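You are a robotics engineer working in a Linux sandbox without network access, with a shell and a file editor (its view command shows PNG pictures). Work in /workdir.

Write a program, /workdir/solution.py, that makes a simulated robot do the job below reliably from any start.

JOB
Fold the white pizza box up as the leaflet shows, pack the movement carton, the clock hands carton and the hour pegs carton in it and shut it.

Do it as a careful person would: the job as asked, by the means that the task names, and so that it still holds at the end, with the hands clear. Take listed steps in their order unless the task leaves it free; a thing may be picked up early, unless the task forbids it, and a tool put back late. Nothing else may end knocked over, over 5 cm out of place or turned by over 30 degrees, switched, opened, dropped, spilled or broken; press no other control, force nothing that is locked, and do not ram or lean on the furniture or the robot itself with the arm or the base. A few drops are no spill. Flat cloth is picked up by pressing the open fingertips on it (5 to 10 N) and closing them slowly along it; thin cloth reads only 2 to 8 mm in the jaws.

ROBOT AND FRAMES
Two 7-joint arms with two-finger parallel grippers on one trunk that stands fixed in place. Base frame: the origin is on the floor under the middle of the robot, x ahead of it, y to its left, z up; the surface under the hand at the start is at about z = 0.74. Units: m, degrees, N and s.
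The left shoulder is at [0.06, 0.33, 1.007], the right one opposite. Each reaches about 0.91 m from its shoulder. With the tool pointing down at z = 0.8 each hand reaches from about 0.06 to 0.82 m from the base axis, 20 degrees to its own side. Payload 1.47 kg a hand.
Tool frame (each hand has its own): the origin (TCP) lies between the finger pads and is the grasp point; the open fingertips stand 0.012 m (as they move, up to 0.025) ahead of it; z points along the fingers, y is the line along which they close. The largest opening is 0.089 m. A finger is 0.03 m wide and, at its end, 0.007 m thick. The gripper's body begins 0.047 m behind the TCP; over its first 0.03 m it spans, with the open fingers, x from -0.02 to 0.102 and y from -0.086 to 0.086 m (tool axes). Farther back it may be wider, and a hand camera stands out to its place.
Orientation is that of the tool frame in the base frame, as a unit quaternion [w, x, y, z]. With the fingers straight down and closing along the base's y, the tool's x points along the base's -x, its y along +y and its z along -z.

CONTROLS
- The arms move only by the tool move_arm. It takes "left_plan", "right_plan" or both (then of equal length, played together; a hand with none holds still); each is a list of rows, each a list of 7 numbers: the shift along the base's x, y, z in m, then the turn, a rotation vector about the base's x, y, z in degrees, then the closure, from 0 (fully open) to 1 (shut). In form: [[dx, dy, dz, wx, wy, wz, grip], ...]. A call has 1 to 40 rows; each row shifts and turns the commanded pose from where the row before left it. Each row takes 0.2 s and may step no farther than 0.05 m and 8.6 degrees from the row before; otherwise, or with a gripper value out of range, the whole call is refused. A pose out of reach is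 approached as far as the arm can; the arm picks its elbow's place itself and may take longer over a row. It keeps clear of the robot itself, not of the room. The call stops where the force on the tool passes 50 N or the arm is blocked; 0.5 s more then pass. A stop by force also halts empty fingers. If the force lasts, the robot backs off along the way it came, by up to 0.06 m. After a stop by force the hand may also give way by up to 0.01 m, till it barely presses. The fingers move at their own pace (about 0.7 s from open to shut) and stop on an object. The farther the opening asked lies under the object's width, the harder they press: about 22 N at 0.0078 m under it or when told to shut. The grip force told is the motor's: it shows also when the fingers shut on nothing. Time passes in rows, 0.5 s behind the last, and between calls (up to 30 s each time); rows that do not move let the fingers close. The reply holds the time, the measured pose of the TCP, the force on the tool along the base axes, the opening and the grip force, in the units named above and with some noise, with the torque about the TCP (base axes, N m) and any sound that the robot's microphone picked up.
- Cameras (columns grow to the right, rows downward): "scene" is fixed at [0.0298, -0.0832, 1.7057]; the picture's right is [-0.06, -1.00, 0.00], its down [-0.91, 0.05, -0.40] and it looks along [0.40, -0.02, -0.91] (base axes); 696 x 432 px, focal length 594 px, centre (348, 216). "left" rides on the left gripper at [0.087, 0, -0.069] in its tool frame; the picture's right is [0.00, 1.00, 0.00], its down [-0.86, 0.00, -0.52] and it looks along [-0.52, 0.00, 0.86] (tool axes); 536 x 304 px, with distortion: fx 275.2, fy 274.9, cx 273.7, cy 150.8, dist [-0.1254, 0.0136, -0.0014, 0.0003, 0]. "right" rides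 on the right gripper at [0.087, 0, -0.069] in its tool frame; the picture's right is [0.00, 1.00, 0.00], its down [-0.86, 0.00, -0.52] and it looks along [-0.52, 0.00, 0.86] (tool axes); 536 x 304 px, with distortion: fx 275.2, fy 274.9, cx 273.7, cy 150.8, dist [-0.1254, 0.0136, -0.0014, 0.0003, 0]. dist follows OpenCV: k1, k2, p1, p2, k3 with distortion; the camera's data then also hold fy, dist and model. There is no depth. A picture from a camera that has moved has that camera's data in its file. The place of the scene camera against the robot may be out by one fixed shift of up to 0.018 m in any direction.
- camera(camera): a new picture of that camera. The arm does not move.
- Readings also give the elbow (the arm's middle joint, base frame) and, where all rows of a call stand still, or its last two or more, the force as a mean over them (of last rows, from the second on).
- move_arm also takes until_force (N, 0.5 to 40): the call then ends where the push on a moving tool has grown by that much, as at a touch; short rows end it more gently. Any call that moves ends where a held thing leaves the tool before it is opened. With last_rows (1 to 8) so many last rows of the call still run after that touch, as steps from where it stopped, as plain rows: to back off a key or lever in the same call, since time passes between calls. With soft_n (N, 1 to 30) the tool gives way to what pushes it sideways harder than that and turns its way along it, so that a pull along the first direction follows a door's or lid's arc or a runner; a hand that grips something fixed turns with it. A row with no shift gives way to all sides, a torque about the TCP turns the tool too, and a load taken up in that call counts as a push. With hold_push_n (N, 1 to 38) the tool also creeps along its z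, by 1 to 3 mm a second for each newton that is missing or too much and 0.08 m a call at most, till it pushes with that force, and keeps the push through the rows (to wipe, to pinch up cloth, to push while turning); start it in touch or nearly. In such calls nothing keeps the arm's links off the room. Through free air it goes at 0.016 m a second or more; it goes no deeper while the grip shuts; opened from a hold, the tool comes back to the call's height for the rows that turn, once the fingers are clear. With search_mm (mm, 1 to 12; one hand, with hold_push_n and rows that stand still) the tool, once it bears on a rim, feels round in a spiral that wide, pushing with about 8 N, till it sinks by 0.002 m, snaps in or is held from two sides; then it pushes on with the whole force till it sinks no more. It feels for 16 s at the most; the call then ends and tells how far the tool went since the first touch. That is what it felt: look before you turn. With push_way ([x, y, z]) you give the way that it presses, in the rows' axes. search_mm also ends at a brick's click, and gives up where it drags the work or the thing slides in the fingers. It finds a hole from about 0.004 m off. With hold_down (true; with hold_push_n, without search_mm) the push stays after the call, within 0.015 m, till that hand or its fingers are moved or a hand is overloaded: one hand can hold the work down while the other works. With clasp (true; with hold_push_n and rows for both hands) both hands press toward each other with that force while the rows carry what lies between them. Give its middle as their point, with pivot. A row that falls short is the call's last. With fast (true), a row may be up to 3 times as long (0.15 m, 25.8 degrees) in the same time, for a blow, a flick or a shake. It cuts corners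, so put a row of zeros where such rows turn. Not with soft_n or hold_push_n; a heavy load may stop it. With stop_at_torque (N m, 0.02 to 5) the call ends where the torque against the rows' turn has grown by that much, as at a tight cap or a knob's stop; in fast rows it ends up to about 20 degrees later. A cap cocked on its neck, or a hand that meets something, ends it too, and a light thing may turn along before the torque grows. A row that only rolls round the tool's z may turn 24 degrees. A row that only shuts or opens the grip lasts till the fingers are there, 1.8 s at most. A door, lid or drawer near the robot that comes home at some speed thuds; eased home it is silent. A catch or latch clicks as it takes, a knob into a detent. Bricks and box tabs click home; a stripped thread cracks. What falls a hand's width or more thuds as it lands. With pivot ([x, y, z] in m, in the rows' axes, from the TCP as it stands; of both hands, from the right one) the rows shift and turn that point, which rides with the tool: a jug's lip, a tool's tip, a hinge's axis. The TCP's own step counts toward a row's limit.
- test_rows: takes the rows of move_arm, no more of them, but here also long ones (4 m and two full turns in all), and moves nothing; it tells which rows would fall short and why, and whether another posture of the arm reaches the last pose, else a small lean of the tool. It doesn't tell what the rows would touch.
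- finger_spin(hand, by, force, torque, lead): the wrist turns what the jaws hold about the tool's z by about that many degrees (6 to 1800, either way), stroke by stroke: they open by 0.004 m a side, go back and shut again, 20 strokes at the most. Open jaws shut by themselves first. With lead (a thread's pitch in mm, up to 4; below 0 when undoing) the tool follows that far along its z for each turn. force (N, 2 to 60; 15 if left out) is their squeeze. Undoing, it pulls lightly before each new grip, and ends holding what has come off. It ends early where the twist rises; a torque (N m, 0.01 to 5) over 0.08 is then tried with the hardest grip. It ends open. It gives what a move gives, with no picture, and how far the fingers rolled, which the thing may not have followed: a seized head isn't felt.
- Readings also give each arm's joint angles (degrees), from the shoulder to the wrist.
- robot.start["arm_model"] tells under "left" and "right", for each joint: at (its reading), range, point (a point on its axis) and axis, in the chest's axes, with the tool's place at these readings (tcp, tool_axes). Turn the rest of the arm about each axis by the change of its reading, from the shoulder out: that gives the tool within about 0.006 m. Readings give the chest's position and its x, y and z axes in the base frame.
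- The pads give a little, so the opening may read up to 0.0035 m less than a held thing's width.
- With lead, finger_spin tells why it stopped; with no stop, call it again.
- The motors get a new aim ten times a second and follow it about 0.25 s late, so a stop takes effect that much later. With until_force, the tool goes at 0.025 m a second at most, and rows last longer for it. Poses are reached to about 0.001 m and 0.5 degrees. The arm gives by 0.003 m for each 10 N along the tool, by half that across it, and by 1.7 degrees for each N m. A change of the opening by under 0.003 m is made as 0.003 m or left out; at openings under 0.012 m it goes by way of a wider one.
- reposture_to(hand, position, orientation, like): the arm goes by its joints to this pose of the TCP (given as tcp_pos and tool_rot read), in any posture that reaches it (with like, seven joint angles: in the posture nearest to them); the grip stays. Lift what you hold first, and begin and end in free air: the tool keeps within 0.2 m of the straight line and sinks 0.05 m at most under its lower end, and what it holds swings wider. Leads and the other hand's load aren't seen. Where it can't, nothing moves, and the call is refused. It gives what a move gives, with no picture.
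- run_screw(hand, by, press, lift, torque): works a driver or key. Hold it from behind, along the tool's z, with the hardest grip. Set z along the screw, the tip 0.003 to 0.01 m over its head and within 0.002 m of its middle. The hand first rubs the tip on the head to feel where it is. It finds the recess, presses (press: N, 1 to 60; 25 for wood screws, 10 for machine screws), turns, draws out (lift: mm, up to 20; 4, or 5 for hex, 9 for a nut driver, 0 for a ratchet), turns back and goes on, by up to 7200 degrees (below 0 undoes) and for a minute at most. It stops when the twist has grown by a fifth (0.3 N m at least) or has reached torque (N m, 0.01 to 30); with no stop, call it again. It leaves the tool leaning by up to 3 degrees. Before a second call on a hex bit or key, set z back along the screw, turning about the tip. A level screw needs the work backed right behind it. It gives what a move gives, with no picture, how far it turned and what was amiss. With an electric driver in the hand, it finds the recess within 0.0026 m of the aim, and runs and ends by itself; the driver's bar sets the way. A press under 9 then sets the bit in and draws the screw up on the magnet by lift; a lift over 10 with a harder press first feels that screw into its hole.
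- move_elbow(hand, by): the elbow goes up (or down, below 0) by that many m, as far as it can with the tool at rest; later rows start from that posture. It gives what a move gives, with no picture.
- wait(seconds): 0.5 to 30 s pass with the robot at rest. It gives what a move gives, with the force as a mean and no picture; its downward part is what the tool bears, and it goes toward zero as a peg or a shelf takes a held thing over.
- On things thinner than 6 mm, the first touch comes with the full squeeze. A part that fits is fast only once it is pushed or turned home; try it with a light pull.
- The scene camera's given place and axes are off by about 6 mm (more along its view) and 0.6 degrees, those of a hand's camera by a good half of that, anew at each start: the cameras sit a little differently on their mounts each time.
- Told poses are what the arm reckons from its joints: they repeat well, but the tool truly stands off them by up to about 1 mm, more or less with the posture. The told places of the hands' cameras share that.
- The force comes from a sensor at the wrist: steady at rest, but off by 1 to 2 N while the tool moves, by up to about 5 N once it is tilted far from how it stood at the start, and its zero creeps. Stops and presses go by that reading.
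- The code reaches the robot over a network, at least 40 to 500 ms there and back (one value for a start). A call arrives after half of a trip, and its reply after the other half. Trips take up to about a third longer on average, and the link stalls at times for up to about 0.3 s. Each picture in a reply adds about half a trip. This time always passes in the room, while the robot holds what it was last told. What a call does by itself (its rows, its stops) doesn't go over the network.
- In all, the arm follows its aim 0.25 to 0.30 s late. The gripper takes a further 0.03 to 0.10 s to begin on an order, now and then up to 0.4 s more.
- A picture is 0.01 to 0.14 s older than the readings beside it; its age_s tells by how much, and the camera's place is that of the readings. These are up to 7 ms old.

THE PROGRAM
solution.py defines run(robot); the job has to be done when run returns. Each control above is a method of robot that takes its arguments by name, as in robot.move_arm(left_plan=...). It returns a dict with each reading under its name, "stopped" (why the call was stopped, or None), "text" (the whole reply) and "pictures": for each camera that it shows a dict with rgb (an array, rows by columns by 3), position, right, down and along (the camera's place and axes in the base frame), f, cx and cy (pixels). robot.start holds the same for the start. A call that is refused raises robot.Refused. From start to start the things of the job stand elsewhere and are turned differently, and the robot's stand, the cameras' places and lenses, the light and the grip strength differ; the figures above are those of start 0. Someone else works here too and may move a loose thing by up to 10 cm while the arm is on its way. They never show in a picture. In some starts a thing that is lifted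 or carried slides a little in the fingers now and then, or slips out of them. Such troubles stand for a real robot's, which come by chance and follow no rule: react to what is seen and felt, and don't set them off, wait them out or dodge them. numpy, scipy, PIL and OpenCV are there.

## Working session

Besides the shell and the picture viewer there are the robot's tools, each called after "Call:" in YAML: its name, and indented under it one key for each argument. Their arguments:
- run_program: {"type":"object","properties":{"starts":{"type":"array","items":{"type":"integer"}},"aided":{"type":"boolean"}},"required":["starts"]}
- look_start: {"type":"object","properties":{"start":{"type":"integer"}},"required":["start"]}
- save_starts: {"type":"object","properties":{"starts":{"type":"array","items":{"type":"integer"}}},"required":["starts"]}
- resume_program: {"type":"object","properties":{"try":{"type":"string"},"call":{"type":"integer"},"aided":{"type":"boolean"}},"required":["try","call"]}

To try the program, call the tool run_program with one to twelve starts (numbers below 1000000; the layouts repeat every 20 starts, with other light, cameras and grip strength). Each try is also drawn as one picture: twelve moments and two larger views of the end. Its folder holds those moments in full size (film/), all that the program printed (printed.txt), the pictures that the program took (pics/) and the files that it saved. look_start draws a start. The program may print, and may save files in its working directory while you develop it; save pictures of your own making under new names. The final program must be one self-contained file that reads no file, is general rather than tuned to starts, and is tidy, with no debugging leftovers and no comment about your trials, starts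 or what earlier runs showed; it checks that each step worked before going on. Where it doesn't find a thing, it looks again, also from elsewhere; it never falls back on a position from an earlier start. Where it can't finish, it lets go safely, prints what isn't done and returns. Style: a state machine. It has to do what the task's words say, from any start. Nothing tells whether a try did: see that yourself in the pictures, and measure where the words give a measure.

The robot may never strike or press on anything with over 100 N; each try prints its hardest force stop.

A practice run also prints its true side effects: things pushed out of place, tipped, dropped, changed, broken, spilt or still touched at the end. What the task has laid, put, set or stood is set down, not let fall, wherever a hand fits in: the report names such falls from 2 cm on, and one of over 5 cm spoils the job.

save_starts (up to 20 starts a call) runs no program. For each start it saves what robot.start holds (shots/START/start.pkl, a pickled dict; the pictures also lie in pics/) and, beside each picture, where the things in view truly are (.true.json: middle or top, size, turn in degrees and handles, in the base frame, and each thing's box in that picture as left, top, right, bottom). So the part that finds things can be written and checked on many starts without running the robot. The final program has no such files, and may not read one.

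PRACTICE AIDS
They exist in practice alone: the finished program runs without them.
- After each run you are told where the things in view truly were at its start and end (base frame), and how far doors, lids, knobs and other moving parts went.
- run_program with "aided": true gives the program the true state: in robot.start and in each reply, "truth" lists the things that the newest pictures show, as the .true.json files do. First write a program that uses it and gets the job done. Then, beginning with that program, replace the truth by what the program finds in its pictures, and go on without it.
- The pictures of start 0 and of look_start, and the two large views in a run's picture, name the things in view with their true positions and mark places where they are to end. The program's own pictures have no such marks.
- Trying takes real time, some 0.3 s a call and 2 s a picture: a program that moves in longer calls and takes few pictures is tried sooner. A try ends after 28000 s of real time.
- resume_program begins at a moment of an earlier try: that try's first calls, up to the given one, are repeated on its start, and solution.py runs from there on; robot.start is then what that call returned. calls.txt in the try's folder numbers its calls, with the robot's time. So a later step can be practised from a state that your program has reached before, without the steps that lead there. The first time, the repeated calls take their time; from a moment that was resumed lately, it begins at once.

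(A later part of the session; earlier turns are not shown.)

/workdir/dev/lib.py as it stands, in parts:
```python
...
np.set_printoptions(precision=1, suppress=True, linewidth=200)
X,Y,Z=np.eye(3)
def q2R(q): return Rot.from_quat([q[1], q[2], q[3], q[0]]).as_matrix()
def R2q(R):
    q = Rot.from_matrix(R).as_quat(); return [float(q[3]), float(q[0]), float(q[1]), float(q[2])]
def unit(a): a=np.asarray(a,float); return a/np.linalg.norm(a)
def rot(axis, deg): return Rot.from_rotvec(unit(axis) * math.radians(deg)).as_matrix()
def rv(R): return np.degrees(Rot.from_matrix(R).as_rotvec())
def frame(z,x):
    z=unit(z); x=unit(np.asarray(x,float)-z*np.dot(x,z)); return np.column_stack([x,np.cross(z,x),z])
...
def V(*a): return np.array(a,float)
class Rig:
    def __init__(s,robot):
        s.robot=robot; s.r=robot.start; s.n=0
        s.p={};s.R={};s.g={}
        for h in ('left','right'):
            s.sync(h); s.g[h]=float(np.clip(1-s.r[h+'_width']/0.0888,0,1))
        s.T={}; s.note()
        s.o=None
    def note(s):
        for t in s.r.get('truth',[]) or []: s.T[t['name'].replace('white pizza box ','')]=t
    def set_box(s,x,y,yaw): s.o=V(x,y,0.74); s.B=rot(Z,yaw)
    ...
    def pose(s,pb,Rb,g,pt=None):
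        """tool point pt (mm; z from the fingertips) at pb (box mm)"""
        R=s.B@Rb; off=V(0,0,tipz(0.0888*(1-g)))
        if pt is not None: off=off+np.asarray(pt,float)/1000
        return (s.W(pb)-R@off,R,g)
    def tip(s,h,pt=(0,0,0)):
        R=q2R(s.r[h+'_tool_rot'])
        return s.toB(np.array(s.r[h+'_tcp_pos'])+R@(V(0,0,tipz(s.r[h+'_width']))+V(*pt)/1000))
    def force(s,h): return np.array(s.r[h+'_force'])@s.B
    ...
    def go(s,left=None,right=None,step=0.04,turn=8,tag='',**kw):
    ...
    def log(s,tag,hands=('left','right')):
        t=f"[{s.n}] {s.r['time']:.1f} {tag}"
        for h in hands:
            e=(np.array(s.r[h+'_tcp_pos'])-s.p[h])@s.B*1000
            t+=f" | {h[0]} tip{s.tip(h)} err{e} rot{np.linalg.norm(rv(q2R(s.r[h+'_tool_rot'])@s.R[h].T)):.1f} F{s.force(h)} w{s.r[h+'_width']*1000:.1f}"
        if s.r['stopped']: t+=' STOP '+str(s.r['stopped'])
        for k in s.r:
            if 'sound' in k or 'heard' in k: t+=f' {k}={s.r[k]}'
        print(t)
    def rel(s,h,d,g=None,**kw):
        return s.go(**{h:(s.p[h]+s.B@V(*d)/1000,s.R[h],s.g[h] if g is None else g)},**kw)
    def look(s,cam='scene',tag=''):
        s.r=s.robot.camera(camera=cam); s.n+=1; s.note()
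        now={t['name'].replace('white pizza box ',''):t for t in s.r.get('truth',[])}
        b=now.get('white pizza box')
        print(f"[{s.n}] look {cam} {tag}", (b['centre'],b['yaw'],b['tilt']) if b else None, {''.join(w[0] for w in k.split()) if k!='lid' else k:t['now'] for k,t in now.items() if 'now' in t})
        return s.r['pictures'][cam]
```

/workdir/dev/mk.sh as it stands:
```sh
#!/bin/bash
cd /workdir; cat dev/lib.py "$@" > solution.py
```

View /workdir/runs/003_start0/film.png

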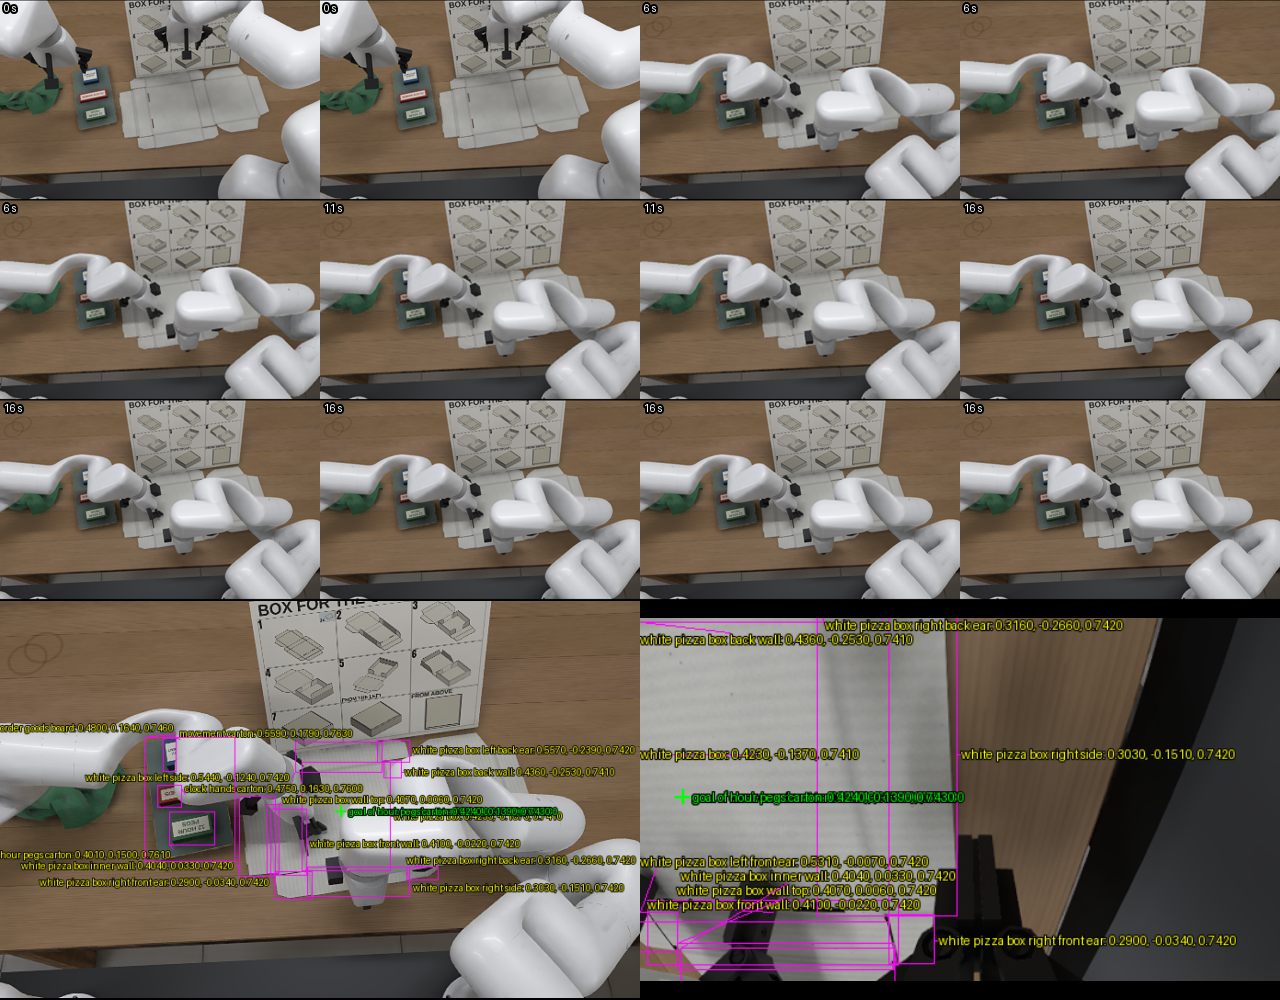

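```bash
cd /workdir; head -c 5000 runs/003_start0/printed.txt; python3 -c "import matplotlib" ; python3 -c "import numba"; which gcc g++ cc; python3 --version
```

```text
every row is in reach
[1] 4.8  | l tip[20.3 55.  60.1] err[ 0.3 -0.   0.2] rot0.3 F[ 0.1 -0.  -0.7] w88.8 | r tip[-159.9    0.2  100.6] err[0.2 0.2 0.6] rot0.1 F[ 0.4  0.4 -0.2] w0.0
time: 4.8
left_tcp_pos: [0.4366, -0.074, 0.8112]
left_tool_rot: [0.159, 0.652, 0.727, -0.144]
left_force: [0.1, 0.0, -0.7]
left_ft_torque: [-0.05, 0.01, 0.0]
left_width: 0.0888
left_grasp_force: 0.0
left_joint angles: [149.6, -75.9, -97.6, 119.8, -83.1, 51.8, -175.5]
left_elbow: [0.333, 0.4298, 1.0721]
right_tcp_pos: [0.2641, -0.1533, 0.865]
right_tool_rot: [0.001, 0.745, -0.667, 0.0]
right_force: [0.4, 0.4, -0.2]
right_ft_torque: [-0.06, 0.05, -0.01]
right_width: 0.0
right_grasp_force: 17.6
right_joint angles: [-55.5, 104.9, 115.1, 156.0, -72.8, 113.6, -175.6]
right_elbow: [0.2631, -0.5411, 0.9531]
left joints allow a turn about the tool's z of: [0.0, -360.0]
right joints allow a turn about the tool's z of: [360.0, 0.0]
chest position: [0.0001, 0.0, 1.0071]
chest axes: [[1.0, 0.0, 0.0], [0.0, 1.0, 0.0], [0.0, 0.0, 1.0]]
[2] 5.9  | l tip[20.8 55.1 14.7] err[ 0.8  0.  -0.2] rot0.3 F[ 0.2 -0.3 -0.4] w88.8
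[3] 7.2 touch | l tip[20.5 54.9  9.5] err[0. 0. 0.] rot0.0 F[-0.1  0.2  0.2] w88.8 STOP stopped in row 3 (left hand): the force on the tool changed by as much as was asked; the commanded pose now lies on the row's line, as far along as the tool got
time: 7.2
left_tcp_pos: [0.4368, -0.0741, 0.7606]
left_tool_rot: [0.159, 0.652, 0.728, -0.143]
left_force: [-0.1, 0.2, 0.2]
left_ft_torque: [-0.03, 0.0, 0.01]
left_width: 0.0888
left_grasp_force: 0.1
left_joint angles: [151.6, -78.5, -104.1, 118.7, -88.8, 47.7, -174.1]
left_elbow: [0.3388, 0.4233, 1.053]
right_tcp_pos: [0.2644, -0.1535, 0.8646]
right_tool_rot: [0.003, 0.744, -0.668, 0.0]
right_force: [0.3, 0.3, -0.2]
right_ft_torque: [-0.04, 0.05, -0.01]
right_width: 0.0
right_grasp_force: 17.8
right_joint angles: [-55.4, 104.7, 115.0, 155.9, -72.7, 113.6, -175.4]
right_elbow: [0.2629, -0.5408, 0.9541]
left joints allow a turn about the tool's z of: [0.0, -350.0]
chest position: [0.0001, 0.0, 1.0071]
chest axes: [[1.0, 0.0, 0.0], [0.0, 1.0, 0.0], [0.0, 0.0, 1.0]]
stopped in row 3 (left hand): the force on the tool changed by as much as was asked; the commanded pose now lies on the row's line, as far along as the tool got
[4] 8.1 hold | l tip[21.  54.6  9.3] err[0. 0. 0.] rot0.0 F[-0.9  3.4  8.9] w89.3
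time: 8.1
left_tcp_pos: [0.4373, -0.0744, 0.7602]
left_tool_rot: [0.162, 0.651, 0.727, -0.144]
left_force: [-1.3, 3.3, 8.9]
left_still pressing with: 15
left_ft_torque: [0.11, 0.11, 0.0]
left_width: 0.0893
left_grasp_force: 0.6
left_joint angles: [151.6, -78.6, -104.2, 118.7, -89.2, 47.3, -174.1]
left_elbow: [0.339, 0.4231, 1.0519]
right_tcp_pos: [0.2643, -0.1534, 0.8647]
right_tool_rot: [0.003, 0.744, -0.668, 0.0]
right_force: [0.3, 0.4, -0.2]
right_ft_torque: [-0.05, 0.05, -0.01]
right_width: 0.0
right_grasp_force: 18.3
right_joint angles: [-55.4, 104.7, 115.0, 155.9, -72.7, 113.6, -175.4]
right_elbow: [0.2629, -0.5408, 0.9541]
left joints allow a turn about the tool's z of: [0.0, -350.0]
chest position: [-0.0001, 0.0001, 1.0071]
chest axes: [[1.0, 0.0, 0.0002], [0.0, 1.0, -0.0001], [-0.0002, 0.0001, 1.0]]
[5] 9.1  | r tip[-161.2    1.    60.1] err[-1.   1.3 52.1] rot1.0 F[0.2 0.5 0.2] w0.0
[6] 11.1 touch table | r tip[-162.9    2.8   49.7] err[0. 0. 0.] rot0.0 F[-0.4  0.4  0.3] w0.0
time: 11.1
left_tcp_pos: [0.4375, -0.0749, 0.7598]
left_tool_rot: [0.161, 0.652, 0.727, -0.145]
left_force: [-2.2, 5.0, 13.9]
left_still pressing with: 15
left_ft_torque: [0.16, 0.15, 0.0]
left_width: 0.0893
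left_grasp_force: 0.5
left_joint angles: [151.7, -78.7, -104.2, 118.5, -89.1, 47.3, -174.2]
left_elbow: [0.339, 0.4231, 1.0519]
right_tcp_pos: [0.2609, -0.1508, 0.8141]
right_tool_rot: [0.005, 0.741, -0.671, 0.002]
right_force: [-0.4, 0.4, 0.3]
right_ft_torque: [-0.06, -0.05, 0.0]
right_width: 0.0
right_grasp_force: 17.9
right_joint angles: [-56.6, 117.9, 104.6, 159.2, -86.8, 121.6, -175.7]
right_elbow: [0.248, -0.5229, 0.882]
right hand out of reach, approached as far as the arm can: row 7 (row 7: joint 2, 7 at its end (1 is at the shoulder); short by 0.004 m and 0.0 degrees)
right joints allow a turn about the tool's z of: [350.0, 0.0]
chest position: [-0.0001, 0.0001, 1.0071]
chest axes: [[1.0, 0.0, 0.0003], [0.0, 1.0, -0.0001], [-0.0003, 0.0001, 1.0]]
[6] 12.2 wait | l tip[21.1 54.1  8.9] err[ 0.1 -0.5 -0.4] rot0.2 F[-1.4  5.2 14. ] w89.3 | r tip[-162.9    2.8   49.7] err[0. 0. 0.] rot0.0 F[-0.3  0.2  0.2] w0.0
[7] 13.1  | r tip[-163.3    4.1   45.4] err[-3.3  4.4 44.4] rot1.4 F[0.4 0.4 0.1] w0.0
[8] 14.9 touch edge | r tip[-155.     5.    47.3] err[0. 0. 0.] rot0.0 F[-0.2  0.1  0.2] w0.0
[8] 15.9 wait | l tip[21.1 54.1  8.9] err[ 0.1 -0.5 -0.4] rot0.2 F[-1.4  5.  13.7] w89.3 | r tip[-155.1    5.    47.3] err[-0.1  0.   0. ] rot0.0 F[-0.1  0.1  0.2] w0.0
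[9] look scene  ([0.423, -0.137, 0.741], -174.0, 0) {'fw': 0.0, 'rs': 0.0, 'wt': -0.0, 'iw': -0.0, 'lfe': 0.0, 'ls': 0.0, 'rfe': 0.0, 'rbe': 0.0, Python 3.13.15Traceback (most recent call last):
  File "<string>", line 1, in <module>
    import matplotlib
ModuleNotFoundError: No module named 'matplotlib'
Traceback (most recent call last):
  File "<string>", line 1, in <module>
    import numba
ModuleNotFoundError: No module named 'numba'
which: no gcc in (/usr/local/sbin:/usr/local/bin:/usr/sbin:/usr/bin:/sbin:/bin)
which: no g++ in (/usr/local/sbin:/usr/local/bin:/usr/sbin:/usr/bin:/sbin:/bin)
which: no cc in (/usr/local/sbin:/usr/local/bin:/usr/sbin:/usr/bin:/sbin:/bin)
```

```bash
cd /workdir; python3 - <<'EOF'
s=open('dev/lib.py').read()
s=s.replace("class Rig:","""def rodr(a,th):
    K=np.array([[0,-a[2],a[1]],[a[2],0,-a[0]],[-a[1],a[0],0]]); return np.eye(3)+math.sin(th)*K+(1-math.cos(th))*K@K
class Kin:
    def __init__(s,m,chest):
        s.at=np.radians(m['at']); s.lim=np.radians(m['range']); s.pt=np.array(m['point'])+chest
        s.ax=np.array([unit(a) for a in m['axis']]); s.tcp=np.array(m['tcp'])+chest
        A=np.array(m['tool_axes']).T; u,_,vt=np.linalg.svd(A); s.Rt=u@vt
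    def fk(s,q):
        R=np.eye(3); t=np.zeros(3); P=[];A=[]
        for i in range(7):
            P.append(R@s.pt[i]+t); A.append(R@s.ax[i])
            Q=rodr(s.ax[i],q[i]-s.at[i]); t=R@(s.pt[i]-Q@s.pt[i])+t; R=R@Q
        return R@s.tcp+t,R@s.Rt,np.array(P),np.array(A)
    def ik(s,p,R,q,n=60,pull=0.3):
        q=np.array(q,float)
        for it in range(n):
            p0,R0,P,A=s.fk(q)
            e=np.r_[p-p0,0.3*np.radians(rv(R@R0.T))]
            J=np.vstack([np.cross(A,p0-P).T,0.3*A.T])
            Ji=J.T@np.linalg.inv(J@J.T+1e-4*np.eye(6))
            pref=np.zeros(7); pref[2]=-q[2]*pull*(it<n-8)
            dq=Ji@e+(np.eye(7)-Ji@J)@pref
            q+=dq*min(1,0.3/(np.abs(dq).max()+1e-9))
        q[6]=(q[6]+np.pi)%(2*np.pi)-np.pi
        return q,np.linalg.norm(e)
    def solve(s,p,R):
        d=p-s.pt[0]; q=np.radians([s.ax[0][2]*np.degrees(np.arctan2(d[1],d[0])),0,0,0,0,0,0])
        q[1:]=np.radians([10,0,70,0,60,0])
        q[6]=np.radians(rv(R@s.fk(q)[1].T)@s.fk(q)[3][6])
        return s.ik(p,R,q)
class Rig:""")
s=s.replace("s.T={}; s.note()","s.T={}; s.note(); s.kin={h:Kin(robot.start['arm_model'][h],np.array(robot.start['chest position'])) for h in ('left','right')}")
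s=s.replace("s.r=s.robot.camera(camera=cam); s.n+=1; s.note()","s.r={**s.r,**s.robot.camera(camera=cam)}; s.n+=1; s.note()")
s+='''    def wait(s,t=0.5,tag='wait',hands=('left','right')):
        s.r=s.robot.wait(seconds=t); s.n+=1; s.log(tag,hands)
    def swing(s,h,pose):
        """poses that lead to pose, rolling the way that the wrist allows"""
        p1,R1,g=pose; p0,R0=s.p[h],s.R[h]
        q1,e=s.kin[h].solve(p1,R1); q0=np.radians(s.r[h+'_joint angles'])
        k=s.kin[h]; sg=np.sign(k.ax[6]@k.Rt[:,2])
        want=np.degrees(q1[6]-q0[6])*sg
        ax=np.cross(R0[:,2],R1[:,2]); an=math.degrees(math.atan2(np.linalg.norm(ax),R0[:,2]@R1[:,2]))
        ax=ax if an>1e-3 else X
        D=(rot(ax,an)@R0).T@R1; tw=math.degrees(math.atan2(D[1,0],D[0,0]))
        tw+=360*round((want-tw)/360)
        n=int(max(1,np.ceil(max(np.linalg.norm(p1-p0)/0.045,math.hypot(an,tw)/8))))
        print('   swing',h,'q',np.degrees(q1),round(e,4),'twist',round(tw))
        return [(p0+(p1-p0)*i/n,rot(ax,an*i/n)@R0@rot(Z,tw*i/n),g) for i in range(1,n+1)]
    def fly(s,left=None,right=None,**kw):
        st=s.go(left=left and s.swing('left',left),right=right and s.swing('right',right),step=0.05,turn=8.5,**kw)
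        print('   q',s.r['left_joint angles'],s.r['right_joint angles'])
        return st
'''
s=s.replace("if 'sound' in k or 'heard' in k: t+=f' {k}={s.r[k]}'","if 'sound' in k or 'heard' in k or 'reach' in k: t+=f' {k}={s.r[k]}'")
open('dev/lib.py','w').write(s)
EOF
cat > dev/e1.py <<'EOF'
def run(robot):
    g=Rig(robot); g.set_box(0.423,-0.136,6.3)
    RL=rot(X,-25)@frame(-Z,Y)
    RR=frame(-Z,-Y)
    g.fly(left=g.pose((0,150,200),RL,0),right=g.pose((-100,-80,200),RR,1))
    g.fly(left=g.pose((20,55,20),RL,0),right=g.pose((-160,0,20),RR,1))
    g.rel('left',(0,0,-20),until_force=3,step=0.004,tag='touch')
    g.rel('left',(0,0,0),hold_push_n=15,hold_down=True,push_way=[0,0,-1],tag='hold')
    g.go(right=g.pose((-160,0,8),RR,1))
    g.rel('right',(0,0,-15),until_force=2,step=0.002,tag='touch table')
    g.wait()
    g.go(right=g.pose((-160,0,1.0),RR,1))
    g.rel('right',(15,0,0),until_force=3,step=0.002,tag='touch edge')
    g.wait()
    g.look()
    t=g.tip('right'); 
    for a in (5,10,15,20,30,40,50,60):
        c,s_=math.cos(math.radians(a)),math.sin(math.radians(a))
        g.go(right=g.pose((t[0]+49*(1-c)+0.5,0,t[2]+49*s_),RR,1),step=0.003,tag=f'arc{a}')
        g.look()
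    g.rel('right',(-40,0,0)); g.look()
    g.wait(10); g.look()
EOF
dev/mk.sh dev/e1.py
```

```text
(no output)
```

Call:
run_program:
  starts: [0]
  aided: true

```text
start 0: the program ran to its end; ended at 42 s after 31 calls; force stops 0; side effects: set box is still touched; picture: runs/004_start0/film.png
truly, at the start (base frame, m): white pizza box middle [0.423, -0.136, 0.741], turned -174.0 degrees; movement carton middle [0.559, 0.179, 0.763], turned 100.0 degrees; white pizza box inside top [0.423, -0.138, 0.743], turned -174.0 degrees; clock hands carton middle [0.475, 0.163, 0.76], turned 100.0 degrees; hour pegs carton middle [0.401, 0.15, 0.761], turned 100.0 degrees; box folding leaflet middle [0.672, -0.198, 0.873], turned -84.0 degrees; white pizza box left side middle [0.543, -0.123, 0.741], turned to 0.0 degrees (shut 90.0, open 0.0); white pizza box left back ear middle [0.556, -0.238, 0.741], turned to 0.0 degrees (shut 90.0, open 0.0); white pizza box back wall middle [0.436, -0.252, 0.741], turned to -0.0 degrees (shut 90.0, open 0.0); white pizza box left front ear middle [0.53, -0.006, 0.741], turned to -0.0 degrees (shut 90.0, open 0.0); order goods board middle [0.48, 0.164, 0.746], turned 100.0 degrees; white pizza box front wall middle [0.41, -0.021, 0.741], turned to -0.0 degrees (shut 90.0, open 0.0); white pizza box left lid wing middle [0.559, -0.353, 0.741], turned to 0.0 degrees (shut 90.0, open 0.0); white pizza box wall top middle [0.407, 0.007, 0.741], turned to -0.0 degrees (shut 90.0, open 0.0); white pizza box lid middle [0.449, -0.362, 0.741], turned to 0.0 degrees (shut 90.0, open 0.0); white pizza box right side middle [0.303, -0.15, 0.741], turned to 0.0 degrees (shut 90.0, open 0.0)
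truly, at the end (base frame, m): white pizza box middle [0.423, -0.137, 0.741], turned -174.0 degrees; movement carton middle [0.559, 0.179, 0.763], turned 100.0 degrees; white pizza box inside top [0.423, -0.138, 0.743], turned -174.0 degrees; clock hands carton middle [0.475, 0.163, 0.76], turned 100.0 degrees; hour pegs carton middle [0.401, 0.15, 0.761], turned 100.0 degrees; white pizza box front wall middle [0.41, -0.021, 0.741], turned to 0.0 degrees (shut 90.0, open 0.0); white pizza box right side middle [0.303, -0.15, 0.741], turned to 0.0 degrees (shut 90.0, open 0.0); white pizza box wall top middle [0.407, 0.007, 0.741], turned to -0.0 degrees (shut 90.0, open 0.0); white pizza box inner wall middle [0.404, 0.034, 0.742], turned to -0.0 degrees (shut 90.0, open 0.0); white pizza box left front ear middle [0.53, -0.006, 0.742], turned to 0.0 degrees (shut 90.0, open 0.0); white pizza box left side middle [0.544, -0.123, 0.741], turned to 0.0 degrees (shut 90.0, open 0.0); white pizza box right front ear middle [0.29, -0.034, 0.742], turned to 0.0 degrees (shut 90.0, open 0.0); white pizza box right back ear middle [0.316, -0.265, 0.742], turned to 0.0 degrees (shut 90.0, open 0.0); white pizza box back wall middle [0.436, -0.252, 0.741], turned to 0.0 degrees (shut 90.0, open 0.0); white pizza box left back ear middle [0.556, -0.238, 0.742], turned to 0.0 degrees (shut 90.0, open 0.0); order goods board middle [0.48, 0.164, 0.746], turned 100.0 degrees
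truly, parts that move: white pizza box left side turns from 90 (shut) to 0 (open) degrees: 0 at the start, 0 to 0 on the way, 0 at the end; white pizza box left back ear turns from 90 (shut) to 0 (open) degrees: 0 at the start, 0 to 0 on the way, 0 at the end; white pizza box back wall turns from 90 (shut) to 0 (open) degrees: -0 at the start, -0 to -0 on the way, 0 at the end; white pizza box left front ear turns from 90 (shut) to 0 (open) degrees: -0 at the start, -0 to -0 on the way, 0 at the end; white pizza box front wall turns from 90 (shut) to 0 (open) degrees: -0 at the start, -0 to -0 on the way, 0 at the end; white pizza box left lid wing turns from 90 (shut) to 0 (open) degrees: 0 at the start, 0 to 0 on the way, 0 at the end; white pizza box wall top turns from 90 (shut) to 0 (open) degrees: -0 at the start, -0 to -0 on the way, -0 at the end; white pizza box lid turns from 90 (shut) to 0 (open) degrees: 0 at the start, 0 to 0 on the way, 0 at the end
rlw': 0.0}
[14] 22.6 arc10 | r tip[-150.6    0.2    9.2] err[-1.5  0.2 -1.5] rot0.2 F[-0.1  0.1 -0.4] w0.0
[15] look scene  ([0.423, -0.136, 0.741], -174.0, 0) {'rs': -0.0, 'fw': 0.0, 'wt': -0.0, 'iw': -0.0, 'lfe': 0.0, 'ls': 0.0, 'rfe': 0.0, 'rbe': 0.0, 'bw': 0.0, 'lbe': 0.0, 'rlw': 0.0}
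[16] 23.7 arc15 | r tip[-149.6    0.    13.9] err[-1.5  0.  -1. ] rot0.2 F[0.1 0.2 0.1] w0.0
[17] look scene  ([0.423, -0.136, 0.741], -174.0, 0) {'rs': -0.0, 'fw': 0.0, 'wt': -0.0, 'iw': -0.0, 'lfe': 0.0, 'ls': 0.0, 'rbe': 0.0, 'rfe': 0.0, 'bw': 0.0, 'lbe': 0.0, 'rlw': 0.0}
[18] 24.8 arc20 | r tip[-147.9    0.    17.3] err[-1.   0.  -1.7] rot0.2 F[-0.2  0.3  0.2] w0.0
[19] look scene  ([0.423, -0.137, 0.741], -174.0, 0) {'rs': -0.0, 'fw': 0.0, 'wt': -0.0, 'iw': -0.0, 'lfe': 0.0, 'ls': 0.0, 'rfe': 0.0, 'bw': 0.0, 'lbe': 0.0, 'rlw': 0.0}
[20] 26.2 arc30 | r tip[-145.1    0.2   25.5] err[-1.9  0.2 -1.2] rot0.2 F[ 0.1  0.1 -0.1] w0.0
[21] look scene  ([0.423, -0.137, 0.741], -174.0, 0) {'rs': -0.0, 'fw': 0.0, 'wt': -0.0, 'iw': -0.0, 'lfe': 0.0, 'ls': 0.0, 'rfe': 0.0, 'bw': 0.0, 'lbe': 0.0, 'rlw': 0.0}
[22] 27.5 arc40 | r tip[-140.2    0.4   32.8] err[-1.9  0.4 -0.9] rot0.2 F[-0.2  0.4  0. ] w0.0
[23] look scene  ([0.423, -0.137, 0.741], -174.0, 0) {'rs': -0.0, 'fw': 0.0, 'wt': -0.0, 'iw': -0.0, 'lfe': 0.0, 'ls': 0.0, 'rfe': 0.0, 'bw': 0.0, 'lbe': 0.0, 'rlw': 0.0}
[24] 28.9 arc50 | r tip[-133.7   -0.3   38.3] err[-1.4 -0.3 -1.4] rot0.2 F[-0.2  0.4 -0.3] w0.0
[25] look scene  ([0.423, -0.137, 0.741], -174.0, 0) {'rs': -0.0, 'fw': 0.0, 'wt': -0.0, 'iw': -0.0, 'lfe': 0.0, 'ls': 0.0, 'rfe': 0.0, 'bw': 0.0, 'lbe': 0.0, 'rlw': 0.0}
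[26] 30.2 arc60 | r tip[-126.8   -0.3   43.1] err[-1.5 -0.3 -1.5] rot0.2 F[-0.3  0.5 -0.2] w0.0
[27] look scene  ([0.423, -0.137, 0.741], -174.0, 0) {'fw': 0.0, 'rs': -0.0, 'wt': -0.0, 'iw': -0.0, 'lfe': 0.0, 'ls': 0.0, 'rfe': 0.0, 'bw': 0.0, 'lbe': 0.0, 'rlw': 0.0}
[28] 31.2  | r tip[-166.5    0.4   43.4] err[-1.2  0.4 -1.2] rot0.2 F[-0.2  0.4 -0.1] w0.0
[29] look scene  ([0.423, -0.137, 0.741], -174.0, 0) {'fw': 0.0, 'rs': -0.0, 'wt': -0.0, 'iw': -0.0, 'lfe': 0.0, 'ls': 0.0, 'rfe': 0.0, 'rbe': 0.0, 'bw': 0.0, 'lbe': 0.0}
[30] 41.9 wait | l tip[21.3 53.2  9.2] err[ 0.7 -0.9 -0.1] rot0.1 F[-1.9  4.3 15.5] w89.3 | r tip[-166.1    0.5   43.5] err[-0.8  0.5 -1.1] rot0.2 F[0.2 0.2 0.1] w0.0
[31] look scene  ([0.423, -0.137, 0.741], -174.0, 0) {'fw': 0.0, 'rs': 0.0, 'wt': -0.0, 'iw': -0.0, 'lfe': 0.0, 'ls': 0.0, 'rfe': 0.0, 'rbe': 0.0, 'bw': 0.0, 'lbe': 0.0}
```

```bash
cd /workdir; cat $(ls -d runs/* | tail -1)/printed.txt | cut -c1-260
```

```text
   swing left q [ 36.   -9.7  -0.  136.3  29.2  39.7 111.9] 0.0 twist -276
   swing right q [ 20.8 -36.1   0.  149.3  -0.   66.8 104.5] 0.0 twist 264
[1] 7.7  | l tip[ -0.4 149.4 201.4] err[-0.4 -0.7  1.5] rot0.3 F[ 0.3 -0.1 -0.6] w88.8 | r tip[-98.5 -82.  200.3] err[ 1.6 -2.   0.3] rot0.2 F[-0.4  0.3 -0.1] w0.0
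   q [17.8, -10.0, 17.7, 135.5, 32.9, 41.8, 109.3] [-41.7, -57.3, 47.4, 145.9, 38.6, 82.8, 66.5]
   swing left q [ 46.6  26.4   0.  122.5  54.6  18.2  92.3] 0.0 twist 0
   swing right q [ 40.9 -15.6   0.  169.2  -0.   26.4 124.6] 0.0 twist 0
[2] 9.9  | l tip[19.8 54.1 21. ] err[-0.2 -0.9  1. ] rot0.1 F[-0.1  0.3 -0.5] w88.8 | r tip[-159.1   -2.2   20.8] err[ 1.  -2.2  0.8] rot0.3 F[-0.1  0.3 -0.2] w0.0
   q [25.3, 27.5, 21.2, 125.0, 33.5, 11.8, 107.3] [-16.5, -31.9, 68.3, 165.5, 50.7, 39.6, 88.6]
[3] 11.5 touch | l tip[20.6 54.1  9.5] err[0. 0. 0.] rot0.0 F[ 0.3 -0.1 -0.5] w88.8 STOP stopped in row 5 (left hand): the force on the tool changed by as much as was asked; the commanded pose now lies on the row's line, as far along as the tool got
[4] 12.4 hold | l tip[20.6 54.1  9.2] err[0. 0. 0.] rot0.0 F[-1.4  3.   9.9] w89.3
[5] 13.5  | r tip[-159.4   -2.1    9.2] err[ 0.7 -2.1  1.2] rot0.2 F[-0.1  0.2  0.4] w0.0
[6] 15.4 touch table | r tip[-159.5   -1.8    0. ] err[0. 0. 0.] rot0.0 F[0.  0.1 0.6] w0.0 STOP stopped in row 7 (right hand): the force on the tool changed by as much as was asked; the commanded pose now lies on the row's line, as far along as the tool got
[7] 16.5 wait | l tip[21.2 54.   9.4] err[ 0.6 -0.1  0.1] rot0.1 F[-2.7  4.5 14.2] w89.3 | r tip[-159.4   -1.7    0. ] err[0.1 0.1 0. ] rot0.0 F[-0.1  0.1  0.4] w0.0
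[8] 17.3  | r tip[-159.4   -0.5    1.3] err[ 0.7 -0.5  0.3] rot0.2 F[ 0.1  0.2 -0.2] w0.0
[9] 19.2 touch edge | r tip[-150.3   -0.4    2.2] err[0. 0. 0.] rot0.0 F[ 0.9 -0.8  3.6] w0.0 STOP stopped in row 6 (right hand): the force on the tool changed by as much as was asked; the commanded pose now lies on the row's line, as far along as the tool got
[10] 20.2 wait | l tip[21.4 53.9  9.4] err[ 0.8 -0.2  0.1] rot0.1 F[-3.1  5.1 15.5] w89.3 | r tip[-150.2   -0.4    2.2] err[0. 0. 0.] rot0.1 F[ 0.9 -0.8  3.8] w0.0
[11] look scene  ([0.423, -0.136, 0.741], -174.0, 0) {'rs': -0.0, 'fw': 0.0, 'wt': -0.0, 'iw': -0.0, 'lfe': 0.0, 'ls': 0.0, 'rbe': 0.0, 'rfe': 0.0, 'bw': 0.0, 'lbe': 0.0, 'rlw': 0.0}
[12] 21.4 arc5 | r tip[-150.8    0.     5.2] err[-1.2  0.  -1.3] rot0.2 F[0.  0.2 0.1] w0.0
[13] look scene  ([0.423, -0.136, 0.741], -174.0, 0) {'rs': -0.0, 'fw': 0.0, 'wt': -0.0, 'iw': -0.0, 'lfe': 0.0, 'ls': 0.0, 'rfe': 0.0, 'rbe': 0.0, 'bw': 0.0, 'lbe': 0.0, 'rlw': 0.0}
[14] 22.6 arc10 | r tip[-150.6    0.2    9.2] err[-1.5  0.2 -1.5] rot0.2 F[-0.1  0.1 -0.4] w0.0
[15] look scene  ([0.423, -0.136, 0.741], -174.0, 0) {'rs': -0.0, 'fw': 0.0, 'wt': -0.0, 'iw': -0.0, 'lfe': 0.0, 'ls': 0.0, 'rfe': 0.0, 'rbe': 0.0, 'bw': 0.0, 'lbe': 0.0, 'rlw': 0.0}
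[16] 23.7 arc15 | r tip[-149.6    0.    13.9] err[-1.5  0.  -1. ] rot0.2 F[0.1 0.2 0.1] w0.0
[17] look scene  ([0.423, -0.136, 0.741], -174.0, 0) {'rs': -0.0, 'fw': 0.0, 'wt': -0.0, 'iw': -0.0, 'lfe': 0.0, 'ls': 0.0, 'rbe': 0.0, 'rfe': 0.0, 'bw': 0.0, 'lbe': 0.0, 'rlw': 0.0}
[18] 24.8 arc20 | r tip[-147.9    0.    17.3] err[-1.   0.  -1.7] rot0.2 F[-0.2  0.3  0.2] w0.0
[19] look scene  ([0.423, -0.137, 0.741], -174.0, 0) {'rs': -0.0, 'fw': 0.0, 'wt': -0.0, 'iw': -0.0, 'lfe': 0.0, 'ls': 0.0, 'rfe': 0.0, 'bw': 0.0, 'lbe': 0.0, 'rlw': 0.0}
[20] 26.2 arc30 | r tip[-145.1    0.2   25.5] err[-1.9  0.2 -1.2] rot0.2 F[ 0.1  0.1 -0.1] w0.0
[21] look scene  ([0.423, -0.137, 0.741], -174.0, 0) {'rs': -0.0, 'fw': 0.0, 'wt': -0.0, 'iw': -0.0, 'lfe': 0.0, 'ls': 0.0, 'rfe': 0.0, 'bw': 0.0, 'lbe': 0.0, 'rlw': 0.0}
[22] 27.5 arc40 | r tip[-140.2    0.4   32.8] err[-1.9  0.4 -0.9] rot0.2 F[-0.2  0.4  0. ] w0.0
[23] look scene  ([0.423, -0.137, 0.741], -174.0, 0) {'rs': -0.0, 'fw': 0.0, 'wt': -0.0, 'iw': -0.0, 'lfe': 0.0, 'ls': 0.0, 'rfe': 0.0, 'bw': 0.0, 'lbe': 0.0, 'rlw': 0.0}
[24] 28.9 arc50 | r tip[-133.7   -0.3   38.3] err[-1.4 -0.3 -1.4] rot0.2 F[-0.2  0.4 -0.3] w0.0
[25] look scene  ([0.423, -0.137, 0.741], -174.0, 0) {'rs': -0.0, 'fw': 0.0, 'wt': -0.0, 'iw': -0.0, 'lfe': 0.0, 'ls': 0.0, 'rfe': 0.0, 'bw': 0.0, 'lbe': 0.0, 'rlw': 0.0}
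[26] 30.2 arc60 | r tip[-126.8   -0.3   43.1] err[-1.5 -0.3 -1.5] rot0.2 F[-0.3  0.5 -0.2] w0.0
[27] look scene  ([0.423, -0.137, 0.741], -174.0, 0) {'fw': 0.0, 'rs': -0.0, 'wt': -0.0, 'iw': -0.0, 'lfe': 0.0, 'ls': 0.0, 'rfe': 0.0, 'bw': 0.0, 'lbe': 0.0, 'rlw': 0.0}
[28] 31.2  | r tip[-166.5    0.4   43.4] err[-1.2  0.4 -1.2] rot0.2 F[-0.2  0.4 -0.1] w0.0
[29] look scene  ([0.423, -0.137, 0.741], -174.0, 0) {'fw': 0.0, 'rs': -0.0, 'wt': -0.0, 'iw': -0.0, 'lfe': 0.0, 'ls': 0.0, 'rfe': 0.0, 'rbe': 0.0, 'bw': 0.0, 'lbe': 0.0}
[30] 41.9 wait | l tip[21.3 53.2  9.2] err[ 0.7 -0.9 -0.1] rot0.1 F[-1.9  4.3 15.5] w89.3 | r tip[-166.1    0.5   43.5] err[-0.8  0.5 -1.1] rot0.2 F[0.2 0.2 0.1] w0.0
[31] look scene  ([0.423, -0.137, 0.741], -174.0, 0) {'fw': 0.0, 'rs': 0.0, 'wt': -0.0, 'iw': -0.0, 'lfe': 0.0, 'ls': 0.0, 'rfe': 0.0, 'rbe': 0.0, 'bw': 0.0, 'lbe': 0.0}
```

```bash
cd /workdir; python3 - <<'EOF'
s=open('dev/lib.py').read()
s=s.replace("X,Y,Z=np.eye(3)","""X,Y,Z=np.eye(3)
_LOG=[]
def print(*a):
    if not _LOG: _LOG.append(open('log.txt','w'))
    _LOG[0].write(' '.join(str(x) for x in a)+'\\n'); _LOG[0].flush()""")
s=s.replace("t+=' STOP '+str(s.r['stopped'])","t+=' STOP '+(str(s.r['stopped'])[:130] if 'as was asked' not in s.r['stopped'] else 'touch')")
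s=s.replace("for k,t in now.items() if 'now' in t})","for k,t in now.items() if 'now' in t and abs(t['now'])>0.5})")
s=s.replace("        print('   swing',h,'q',np.degrees(q1),round(e,4),'twist',round(tw))\n","        if e>0.001: print('   swing',h,'q',np.degrees(q1),round(e,4),'twist',round(tw))\n")
s=s.replace("        print('   q',s.r['left_joint angles'],s.r['right_joint angles'])\n","")
open('dev/lib.py','w').write(s)
EOF
cat > dev/e1.py <<'EOF'
def run(robot):
    g=Rig(robot); g.set_box(0.423,-0.137,6.3)
    g.g['right']=1
    def trial(name,R,gr,pt,v=0):
        print('---',name)
        g.fly(right=g.pose((-156,v,30),R,gr,pt))
        g.go(right=g.pose((-152,v,6),R,gr,pt))
        g.rel('right',(0,0,-15),until_force=2,step=0.002,tag='touch table')
        print('   pt',g.tip('right',pt))
        for i in range(7):
            g.rel('right',(1.5,0,0),tag='in')
            if g.force('right')[0]<-7: break
        print('   pt',g.tip('right',pt))
        for i in range(4):
            g.rel('right',(0.3+0.3*i,0,3),tag='up')
        g.look()
        g.rel('right',(-10,0,10))
    trial('back',frame(-Z,-Y),1,(0,7,0) if (frame(-Z,-Y)[:,1]@X>0) else (0,-7,0))
    R=rot(Y,-10)@frame(-Z,-Y)
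    trial('back tilt',R,1,(0,7,0) if (R[:,1]@X>0) else (0,-7,0))
    R=rot(Y,10)@frame(-Z,-Y)
    trial('back lean over',R,1,(0,7,0) if (R[:,1]@X>0) else (0,-7,0))
    R=frame(-Z,X)
    R=frame(-Z,-X)
EOF
dev/mk.sh dev/e1.py; cat > dev/last.sh <<'EOF'
#!/bin/bash
cd /workdir; d=$(ls -d runs/* | tail -1); echo $d; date; cat $(find $d -name log.txt) | cut -c1-${1:-220}
EOF
chmod +x dev/last.sh
```

```text
(no output)
```

Call:
resume_program:
  try: "004_start0"
  call: 5
  aided: true

```text
start 0: the program ran to its end; ended at 56 s after 48 calls; force stops 0; side effects: set box is still touched; picture: runs/005_start0/film.png
truly, at the start (base frame, m): white pizza box middle [0.423, -0.136, 0.741], turned -174.0 degrees; movement carton middle [0.559, 0.179, 0.763], turned 100.0 degrees; white pizza box inside top [0.423, -0.138, 0.743], turned -174.0 degrees; clock hands carton middle [0.475, 0.163, 0.76], turned 100.0 degrees; hour pegs carton middle [0.401, 0.15, 0.761], turned 100.0 degrees; box folding leaflet middle [0.672, -0.198, 0.873], turned -84.0 degrees; white pizza box left side middle [0.543, -0.123, 0.741], turned to 0.0 degrees (shut 90.0, open 0.0); white pizza box left back ear middle [0.556, -0.238, 0.741], turned to 0.0 degrees (shut 90.0, open 0.0); white pizza box back wall middle [0.436, -0.252, 0.741], turned to -0.0 degrees (shut 90.0, open 0.0); white pizza box left front ear middle [0.53, -0.006, 0.741], turned to -0.0 degrees (shut 90.0, open 0.0); order goods board middle [0.48, 0.164, 0.746], turned 100.0 degrees; white pizza box front wall middle [0.41, -0.021, 0.741], turned to -0.0 degrees (shut 90.0, open 0.0); white pizza box left lid wing middle [0.559, -0.353, 0.741], turned to 0.0 degrees (shut 90.0,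 open 0.0); white pizza box wall top middle [0.407, 0.007, 0.741], turned to -0.0 degrees (shut 90.0, open 0.0); white pizza box lid middle [0.449, -0.362, 0.741], turned to 0.0 degrees (shut 90.0, open 0.0); white pizza box right side middle [0.303, -0.15, 0.741], turned to 0.0 degrees (shut 90.0, open 0.0)
truly, at the end (base frame, m): white pizza box middle [0.425, -0.137, 0.741], turned -173.0 degrees; movement carton middle [0.559, 0.179, 0.763], turned 100.0 degrees; white pizza box inside top [0.426, -0.139, 0.743], turned -173.0 degrees; clock hands carton middle [0.475, 0.163, 0.76], turned 100.0 degrees; hour pegs carton middle [0.401, 0.15, 0.761], turned 100.0 degrees; white pizza box right side middle [0.305, -0.152, 0.742], turned to 0.1 degrees (shut 90.0, open 0.0); white pizza box front wall middle [0.412, -0.022, 0.742], turned to 0.0 degrees (shut 90.0, open 0.0); white pizza box wall top middle [0.408, 0.006, 0.742], turned to -0.0 degrees (shut 90.0, open 0.0); white pizza box inner wall middle [0.405, 0.033, 0.742], turned to -0.0 degrees (shut 90.0, open 0.0); white pizza box left front ear middle [0.532, -0.006, 0.742], turned to 0.0 degrees (shut 90.0, open 0.0); white pizza box left side middle [0.546, -0.123, 0.742], turned to 0.3 degrees (shut 90.0, open 0.0); white pizza box right front ear middle [0.291, -0.035, 0.742], turned to 0.0 degrees (shut 90.0, open 0.0); white pizza box right back ear middle [0.319, -0.267, 0.742], turned to 0.0 degrees (shut 90.0, open 0.0); white pizza box back wall middle [0.439, -0.253, 0.741], turned to 0.0 degrees (shut 90.0, open 0.0); white pizza box left back ear middle [0.559, -0.238, 0.742], turned to 0.0 degrees (shut 90.0, open 0.0); order goods board middle [0.48, 0.164, 0.746], turned 100.0 degrees
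truly, parts that move: white pizza box left side turns from 90 (shut) to 0 (open) degrees: 0 at the start, 0 to 0.3 on the way, 0.3 at the end; white pizza box left back ear turns from 90 (shut) to 0 (open) degrees: 0 at the start, 0 to 0 on the way, 0 at the end; white pizza box back wall turns from 90 (shut) to 0 (open) degrees: -0 at the start, -0 to -0 on the way, 0 at the end; white pizza box left front ear turns from 90 (shut) to 0 (open) degrees: -0 at the start, -0 to -0 on the way, 0 at the end; white pizza box front wall turns from 90 (shut) to 0 (open) degrees: -0 at the start, -0 to -0 on the way, 0 at the end; white pizza box left lid wing turns from 90 (shut) to 0 (open) degrees: 0 at the start, 0 to 0 on the way, 0 at the end; white pizza box wall top turns from 90 (shut) to 0 (open) degrees: -0 at the start, -0 to -0 on the way, -0 at the end; white pizza box lid turns from 90 (shut) to 0 (open) degrees: 0 at the start, 0 to 0 on the way, 0 at the end
```

```bash
cd /workdir; dev/last.sh
```

```text
runs/005_start0
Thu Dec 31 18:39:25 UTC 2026
--- back
[1] 14.3  | r tip[-162.9   -0.8   30.3] err[ 0.1 -0.8  0.3] rot0.0 F[ 0.3  0.2 -0.1] w0.0
[2] 15.2  | r tip[-159.6    0.4    6. ] err[-0.5  0.4  0. ] rot0.2 F[0.2 0.2 0. ] w0.0
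[3] 16.8 touch table | r tip[-159.2    0.2   -0.1] err[0. 0. 0.] rot0.0 F[ 0.3 -0.   0.5] w0.0 STOP touch
   pt [-152.2    0.2   -0.1]
[4] 17.6 in | r tip[-157.6    0.4    0.2] err[0.1 0.2 0.3] rot0.0 F[-0.1  0.2  0.5] w0.0
[5] 18.5 in | r tip[-156.1    0.     0.1] err[ 0.1 -0.1  0.2] rot0.0 F[-0.1  0.   0. ] w0.0
[6] 19.3 in | r tip[-154.4   -0.2    0.1] err[ 0.3 -0.3  0.2] rot0.0 F[-0.2 -0.1 -0.2] w0.0
[7] 20.1 in | r tip[-152.6   -0.4    0.6] err[ 0.6 -0.5  0.7] rot0.0 F[-0.2  0.1  0.1] w0.0
[8] 21.0 in | r tip[-151.6    0.1    0.1] err[ 0.1 -0.   0.2] rot0.0 F[-0.6  0.1  0.1] w0.0
[9] 21.8 in | r tip[-151.2   -0.     0. ] err[-0.9 -0.2  0.1] rot0.2 F[-3.   0.3  0.9] w0.0
[10] 22.6 in | r tip[-150.4   -0.4    0.1] err[-1.5 -0.6  0.2] rot0.4 F[-4.8  0.3  2.3] w0.0
   pt [-143.4   -0.4    0.1]
[11] 23.5 up | r tip[-150.2   -0.4    1.7] err[-1.6 -0.5 -1.2] rot0.4 F[-3.2 -0.6 -0.8] w0.0
[12] 24.3 up | r tip[-149.9   -0.5    4.8] err[-1.9 -0.6 -1.1] rot0.4 F[-3.8 -0.1 -1.8] w0.0
[13] 25.1 up | r tip[-146.8    0.     8.7] err[ 0.2 -0.2 -0.2] rot0.0 F[ 0.1 -0.1  0.1] w0.0
[14] 26.0 up | r tip[-145.    -0.2   12.4] err[ 0.7 -0.4  0.5] rot0.2 F[-0.1  0.3 -0.2] w0.0
[15] look scene  ([0.425, -0.137, 0.741], -173.0, 0) {}
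[16] 26.9  | r tip[-155.3    0.    21.6] err[ 0.3 -0.1 -0.3] rot0.2 F[-0.2  0.3 -0.1] w0.0
--- back tilt
[17] 28.7  | r tip[-162.9   -0.1   28.6] err[ 0.  -0.1 -0.2] rot0.2 F[-0.3  0.3 -0.2] w0.0
[18] 29.8  | r tip[-158.6    0.     5.3] err[0.3 0.1 0.5] rot0.2 F[-0.   0.5  0.3] w0.0
[19] 31.3 touch table | r tip[-158.9    0.2    0.6] err[0. 0. 0.] rot0.0 F[-0.2  0.2  0.5] w0.0 STOP touch
   pt [-152.     0.2    1.8]
[20] 32.1 in | r tip[-156.9   -0.5    1. ] err[ 0.4 -0.7  0.4] rot0.0 F[-0.4 -0.1  0.3] w0.0
[21] 32.9 in | r tip[-156.    -0.3    1.1] err[-0.1 -0.5  0.5] rot0.2 F[-0.2  0.1 -0.3] w0.0
[22] 33.8 in | r tip[-153.8    0.4    1. ] err[0.6 0.2 0.4] rot0.2 F[-0.3  0.3  0.4] w0.0
[23] 34.6 in | r tip[-152.1    0.2    0.9] err[ 0.8 -0.1  0.3] rot0.1 F[-0.5  0.4  0.1] w0.0
[24] 35.4 in | r tip[-151.4    0.1    1. ] err[ 0.  -0.1  0.4] rot0.1 F[-0.5  0.4 -0.2] w0.0
[25] 36.3 in | r tip[-149.5    0.     1.1] err[ 0.3 -0.1  0.5] rot0.2 F[-0.4  0.6 -0.3] w0.0
[26] 37.1 in | r tip[-148.5   -0.1    1.4] err[-0.2 -0.2  0.8] rot0.2 F[-2.3  0.3  3.3] w0.0
   pt [-141.6   -0.     2.6]
[27] 37.9 up | r tip[-147.6   -0.5    3.6] err[ 0.5 -0.7  0. ] rot0.1 F[-0.8  0.5  0.1] w0.0
[28] 38.8 up | r tip[-146.7   -0.     6.5] err[ 0.8 -0.2 -0.1] rot0.2 F[-0.4  0.3 -0.4] w0.0
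[29] 39.6 up | r tip[-145.8   -0.1    9.9] err[ 0.8 -0.2  0.3] rot0.0 F[-0.5  0.2  0. ] w0.0
[30] 40.4 up | r tip[-145.1    0.2   12.5] err[ 0.3 -0.  -0.1] rot0.2 F[-0.6  0.4  0.2] w0.0
[31] look scene  ([0.425, -0.137, 0.741], -173.0, 0) {}
[32] 41.4  | r tip[-154.5    0.2   22.7] err[0.7 0.  0.1] rot0.3 F[ 0.3  0.6 -0.6] w0.0
--- back lean over
[33] 42.6  | r tip[-162.1   -0.9   31.7] err[ 0.7 -0.9  0.5] rot0.2 F[0.3 0.8 0. ] w0.0
[34] 43.5  | r tip[-158.4   -0.1    7.4] err[ 0.5 -0.1  0.2] rot0.1 F[ 0.2  0.4 -0.2] w0.0
[35] 45.2 touch table | r tip[-158.2    0.4    0.6] err[0. 0. 0.] rot0.0 F[-0.   0.5  0.4] w0.0 STOP touch
   pt [-151.3    0.4   -0.6]
[36] 46.0 in | r tip[-156.2    0.1    1. ] err[ 0.6 -0.3  0.4] rot0.0 F[-0.2  0.3  0. ] w0.0
[37] 46.9 in | r tip[-155.4   -0.     1.1] err[-0.1 -0.4  0.5] rot0.0 F[ 0.1  0.8 -0.1] w0.0
[38] 47.7 in | r tip[-153.6   -0.2    1.1] err[ 0.2 -0.6  0.5] rot0.0 F[-0.1  0.9 -0.1] w0.0
[39] 48.5 in | r tip[-152.9   -0.2    1.1] err[-0.6 -0.6  0.5] rot0.0 F[ 0.2  0.6 -0.1] w0.0
[40] 49.3 in | r tip[-151.3    0.3    0.7] err[-0.5 -0.1  0.1] rot0.2 F[-1.6  0.3  2.4] w0.0
[41] 50.2 in | r tip[-150.4    0.2    0.9] err[-1.1 -0.2  0.3] rot0.2 F[-2.3  1.   0.5] w0.0
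[42] 51.0 in | r tip[-150.1    0.3    0.9] err[-2.3 -0.1  0.3] rot0.3 F[-4.2  1.7  1.2] w0.0
   pt [-143.3    0.3   -0.3]
[43] 51.9 up | r tip[-149.6   -0.5    2.7] err[-1.9 -0.9 -0.9] rot0.4 F[-4.1  1.1 -1. ] w0.0
[44] 52.7 up | r tip[-149.3   -0.5    5.3] err[-2.2 -0.9 -1.3] rot0.4 F[-4.5  0.8 -2. ] w0.0
[45] 53.7 up | r tip[-145.8   -0.     9.5] err[ 0.2 -0.5 -0.1] rot0.1 F[ 0.3  0.5 -0.4] w0.0
[46] 54.5 up | r tip[-144.8    0.    12.9] err[-0.1 -0.4  0.3] rot0.0 F[ 0.2  0.3 -0.5] w0.0
[47] look scene  ([0.425, -0.137, 0.741], -173.0, 0) {}
[48] 55.5  | r tip[-155.     0.3   22.2] err[-0.3 -0.1 -0.4] rot0.0 F[ 0.9 -0.2 -0.3] w0.0
```

```bash
cd /workdir; cat > dev/e1.py <<'EOF'
def run(robot):
    g=Rig(robot); g.set_box(0.423,-0.137,6.3)
    g.g['right']=1
    def trial(name,R,gr,pt,v=0,F=8):
        print('---',name)
        g.fly(right=g.pose((-156,v,30),R,gr,pt))
        g.go(right=g.pose((-152,v,6),R,gr,pt)); print(g.r['right_width'])
        g.rel('right',(0,0,-15),until_force=2,step=0.002,tag='touch table')
        print('   pt',g.tip('right',pt))
        g.rel('right',(12,0,0),until_force=3,step=0.002,tag='touch edge')
        t=g.tip('right',pt); print('   pt',t)
        for a in (0,3,6,10,15,20,25,30,40,50,60):
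            c,s_=math.cos(math.radians(a)),math.sin(math.radians(a))
            g.go(right=g.pose((t[0]+49-(49-F*0.3)*c,v,t[2]+(49-F*0.3)*s_),R,gr,pt),step=0.003,tag=f'arc{a}')
            print('   pt',g.tip('right',pt))
            g.look()
        g.rel('right',(-30,0,0)); g.look()
    R=rot(Y,-12)@frame(-Z,-Y); gr=0.4; w=88.8*(1-gr)/2
    trial('pad',R,gr,(0,-w,0) if (R[:,1]@X>0) else (0,w,0),v=-30)
EOF
dev/mk.sh dev/e1.py
```

```text
(no output)
```

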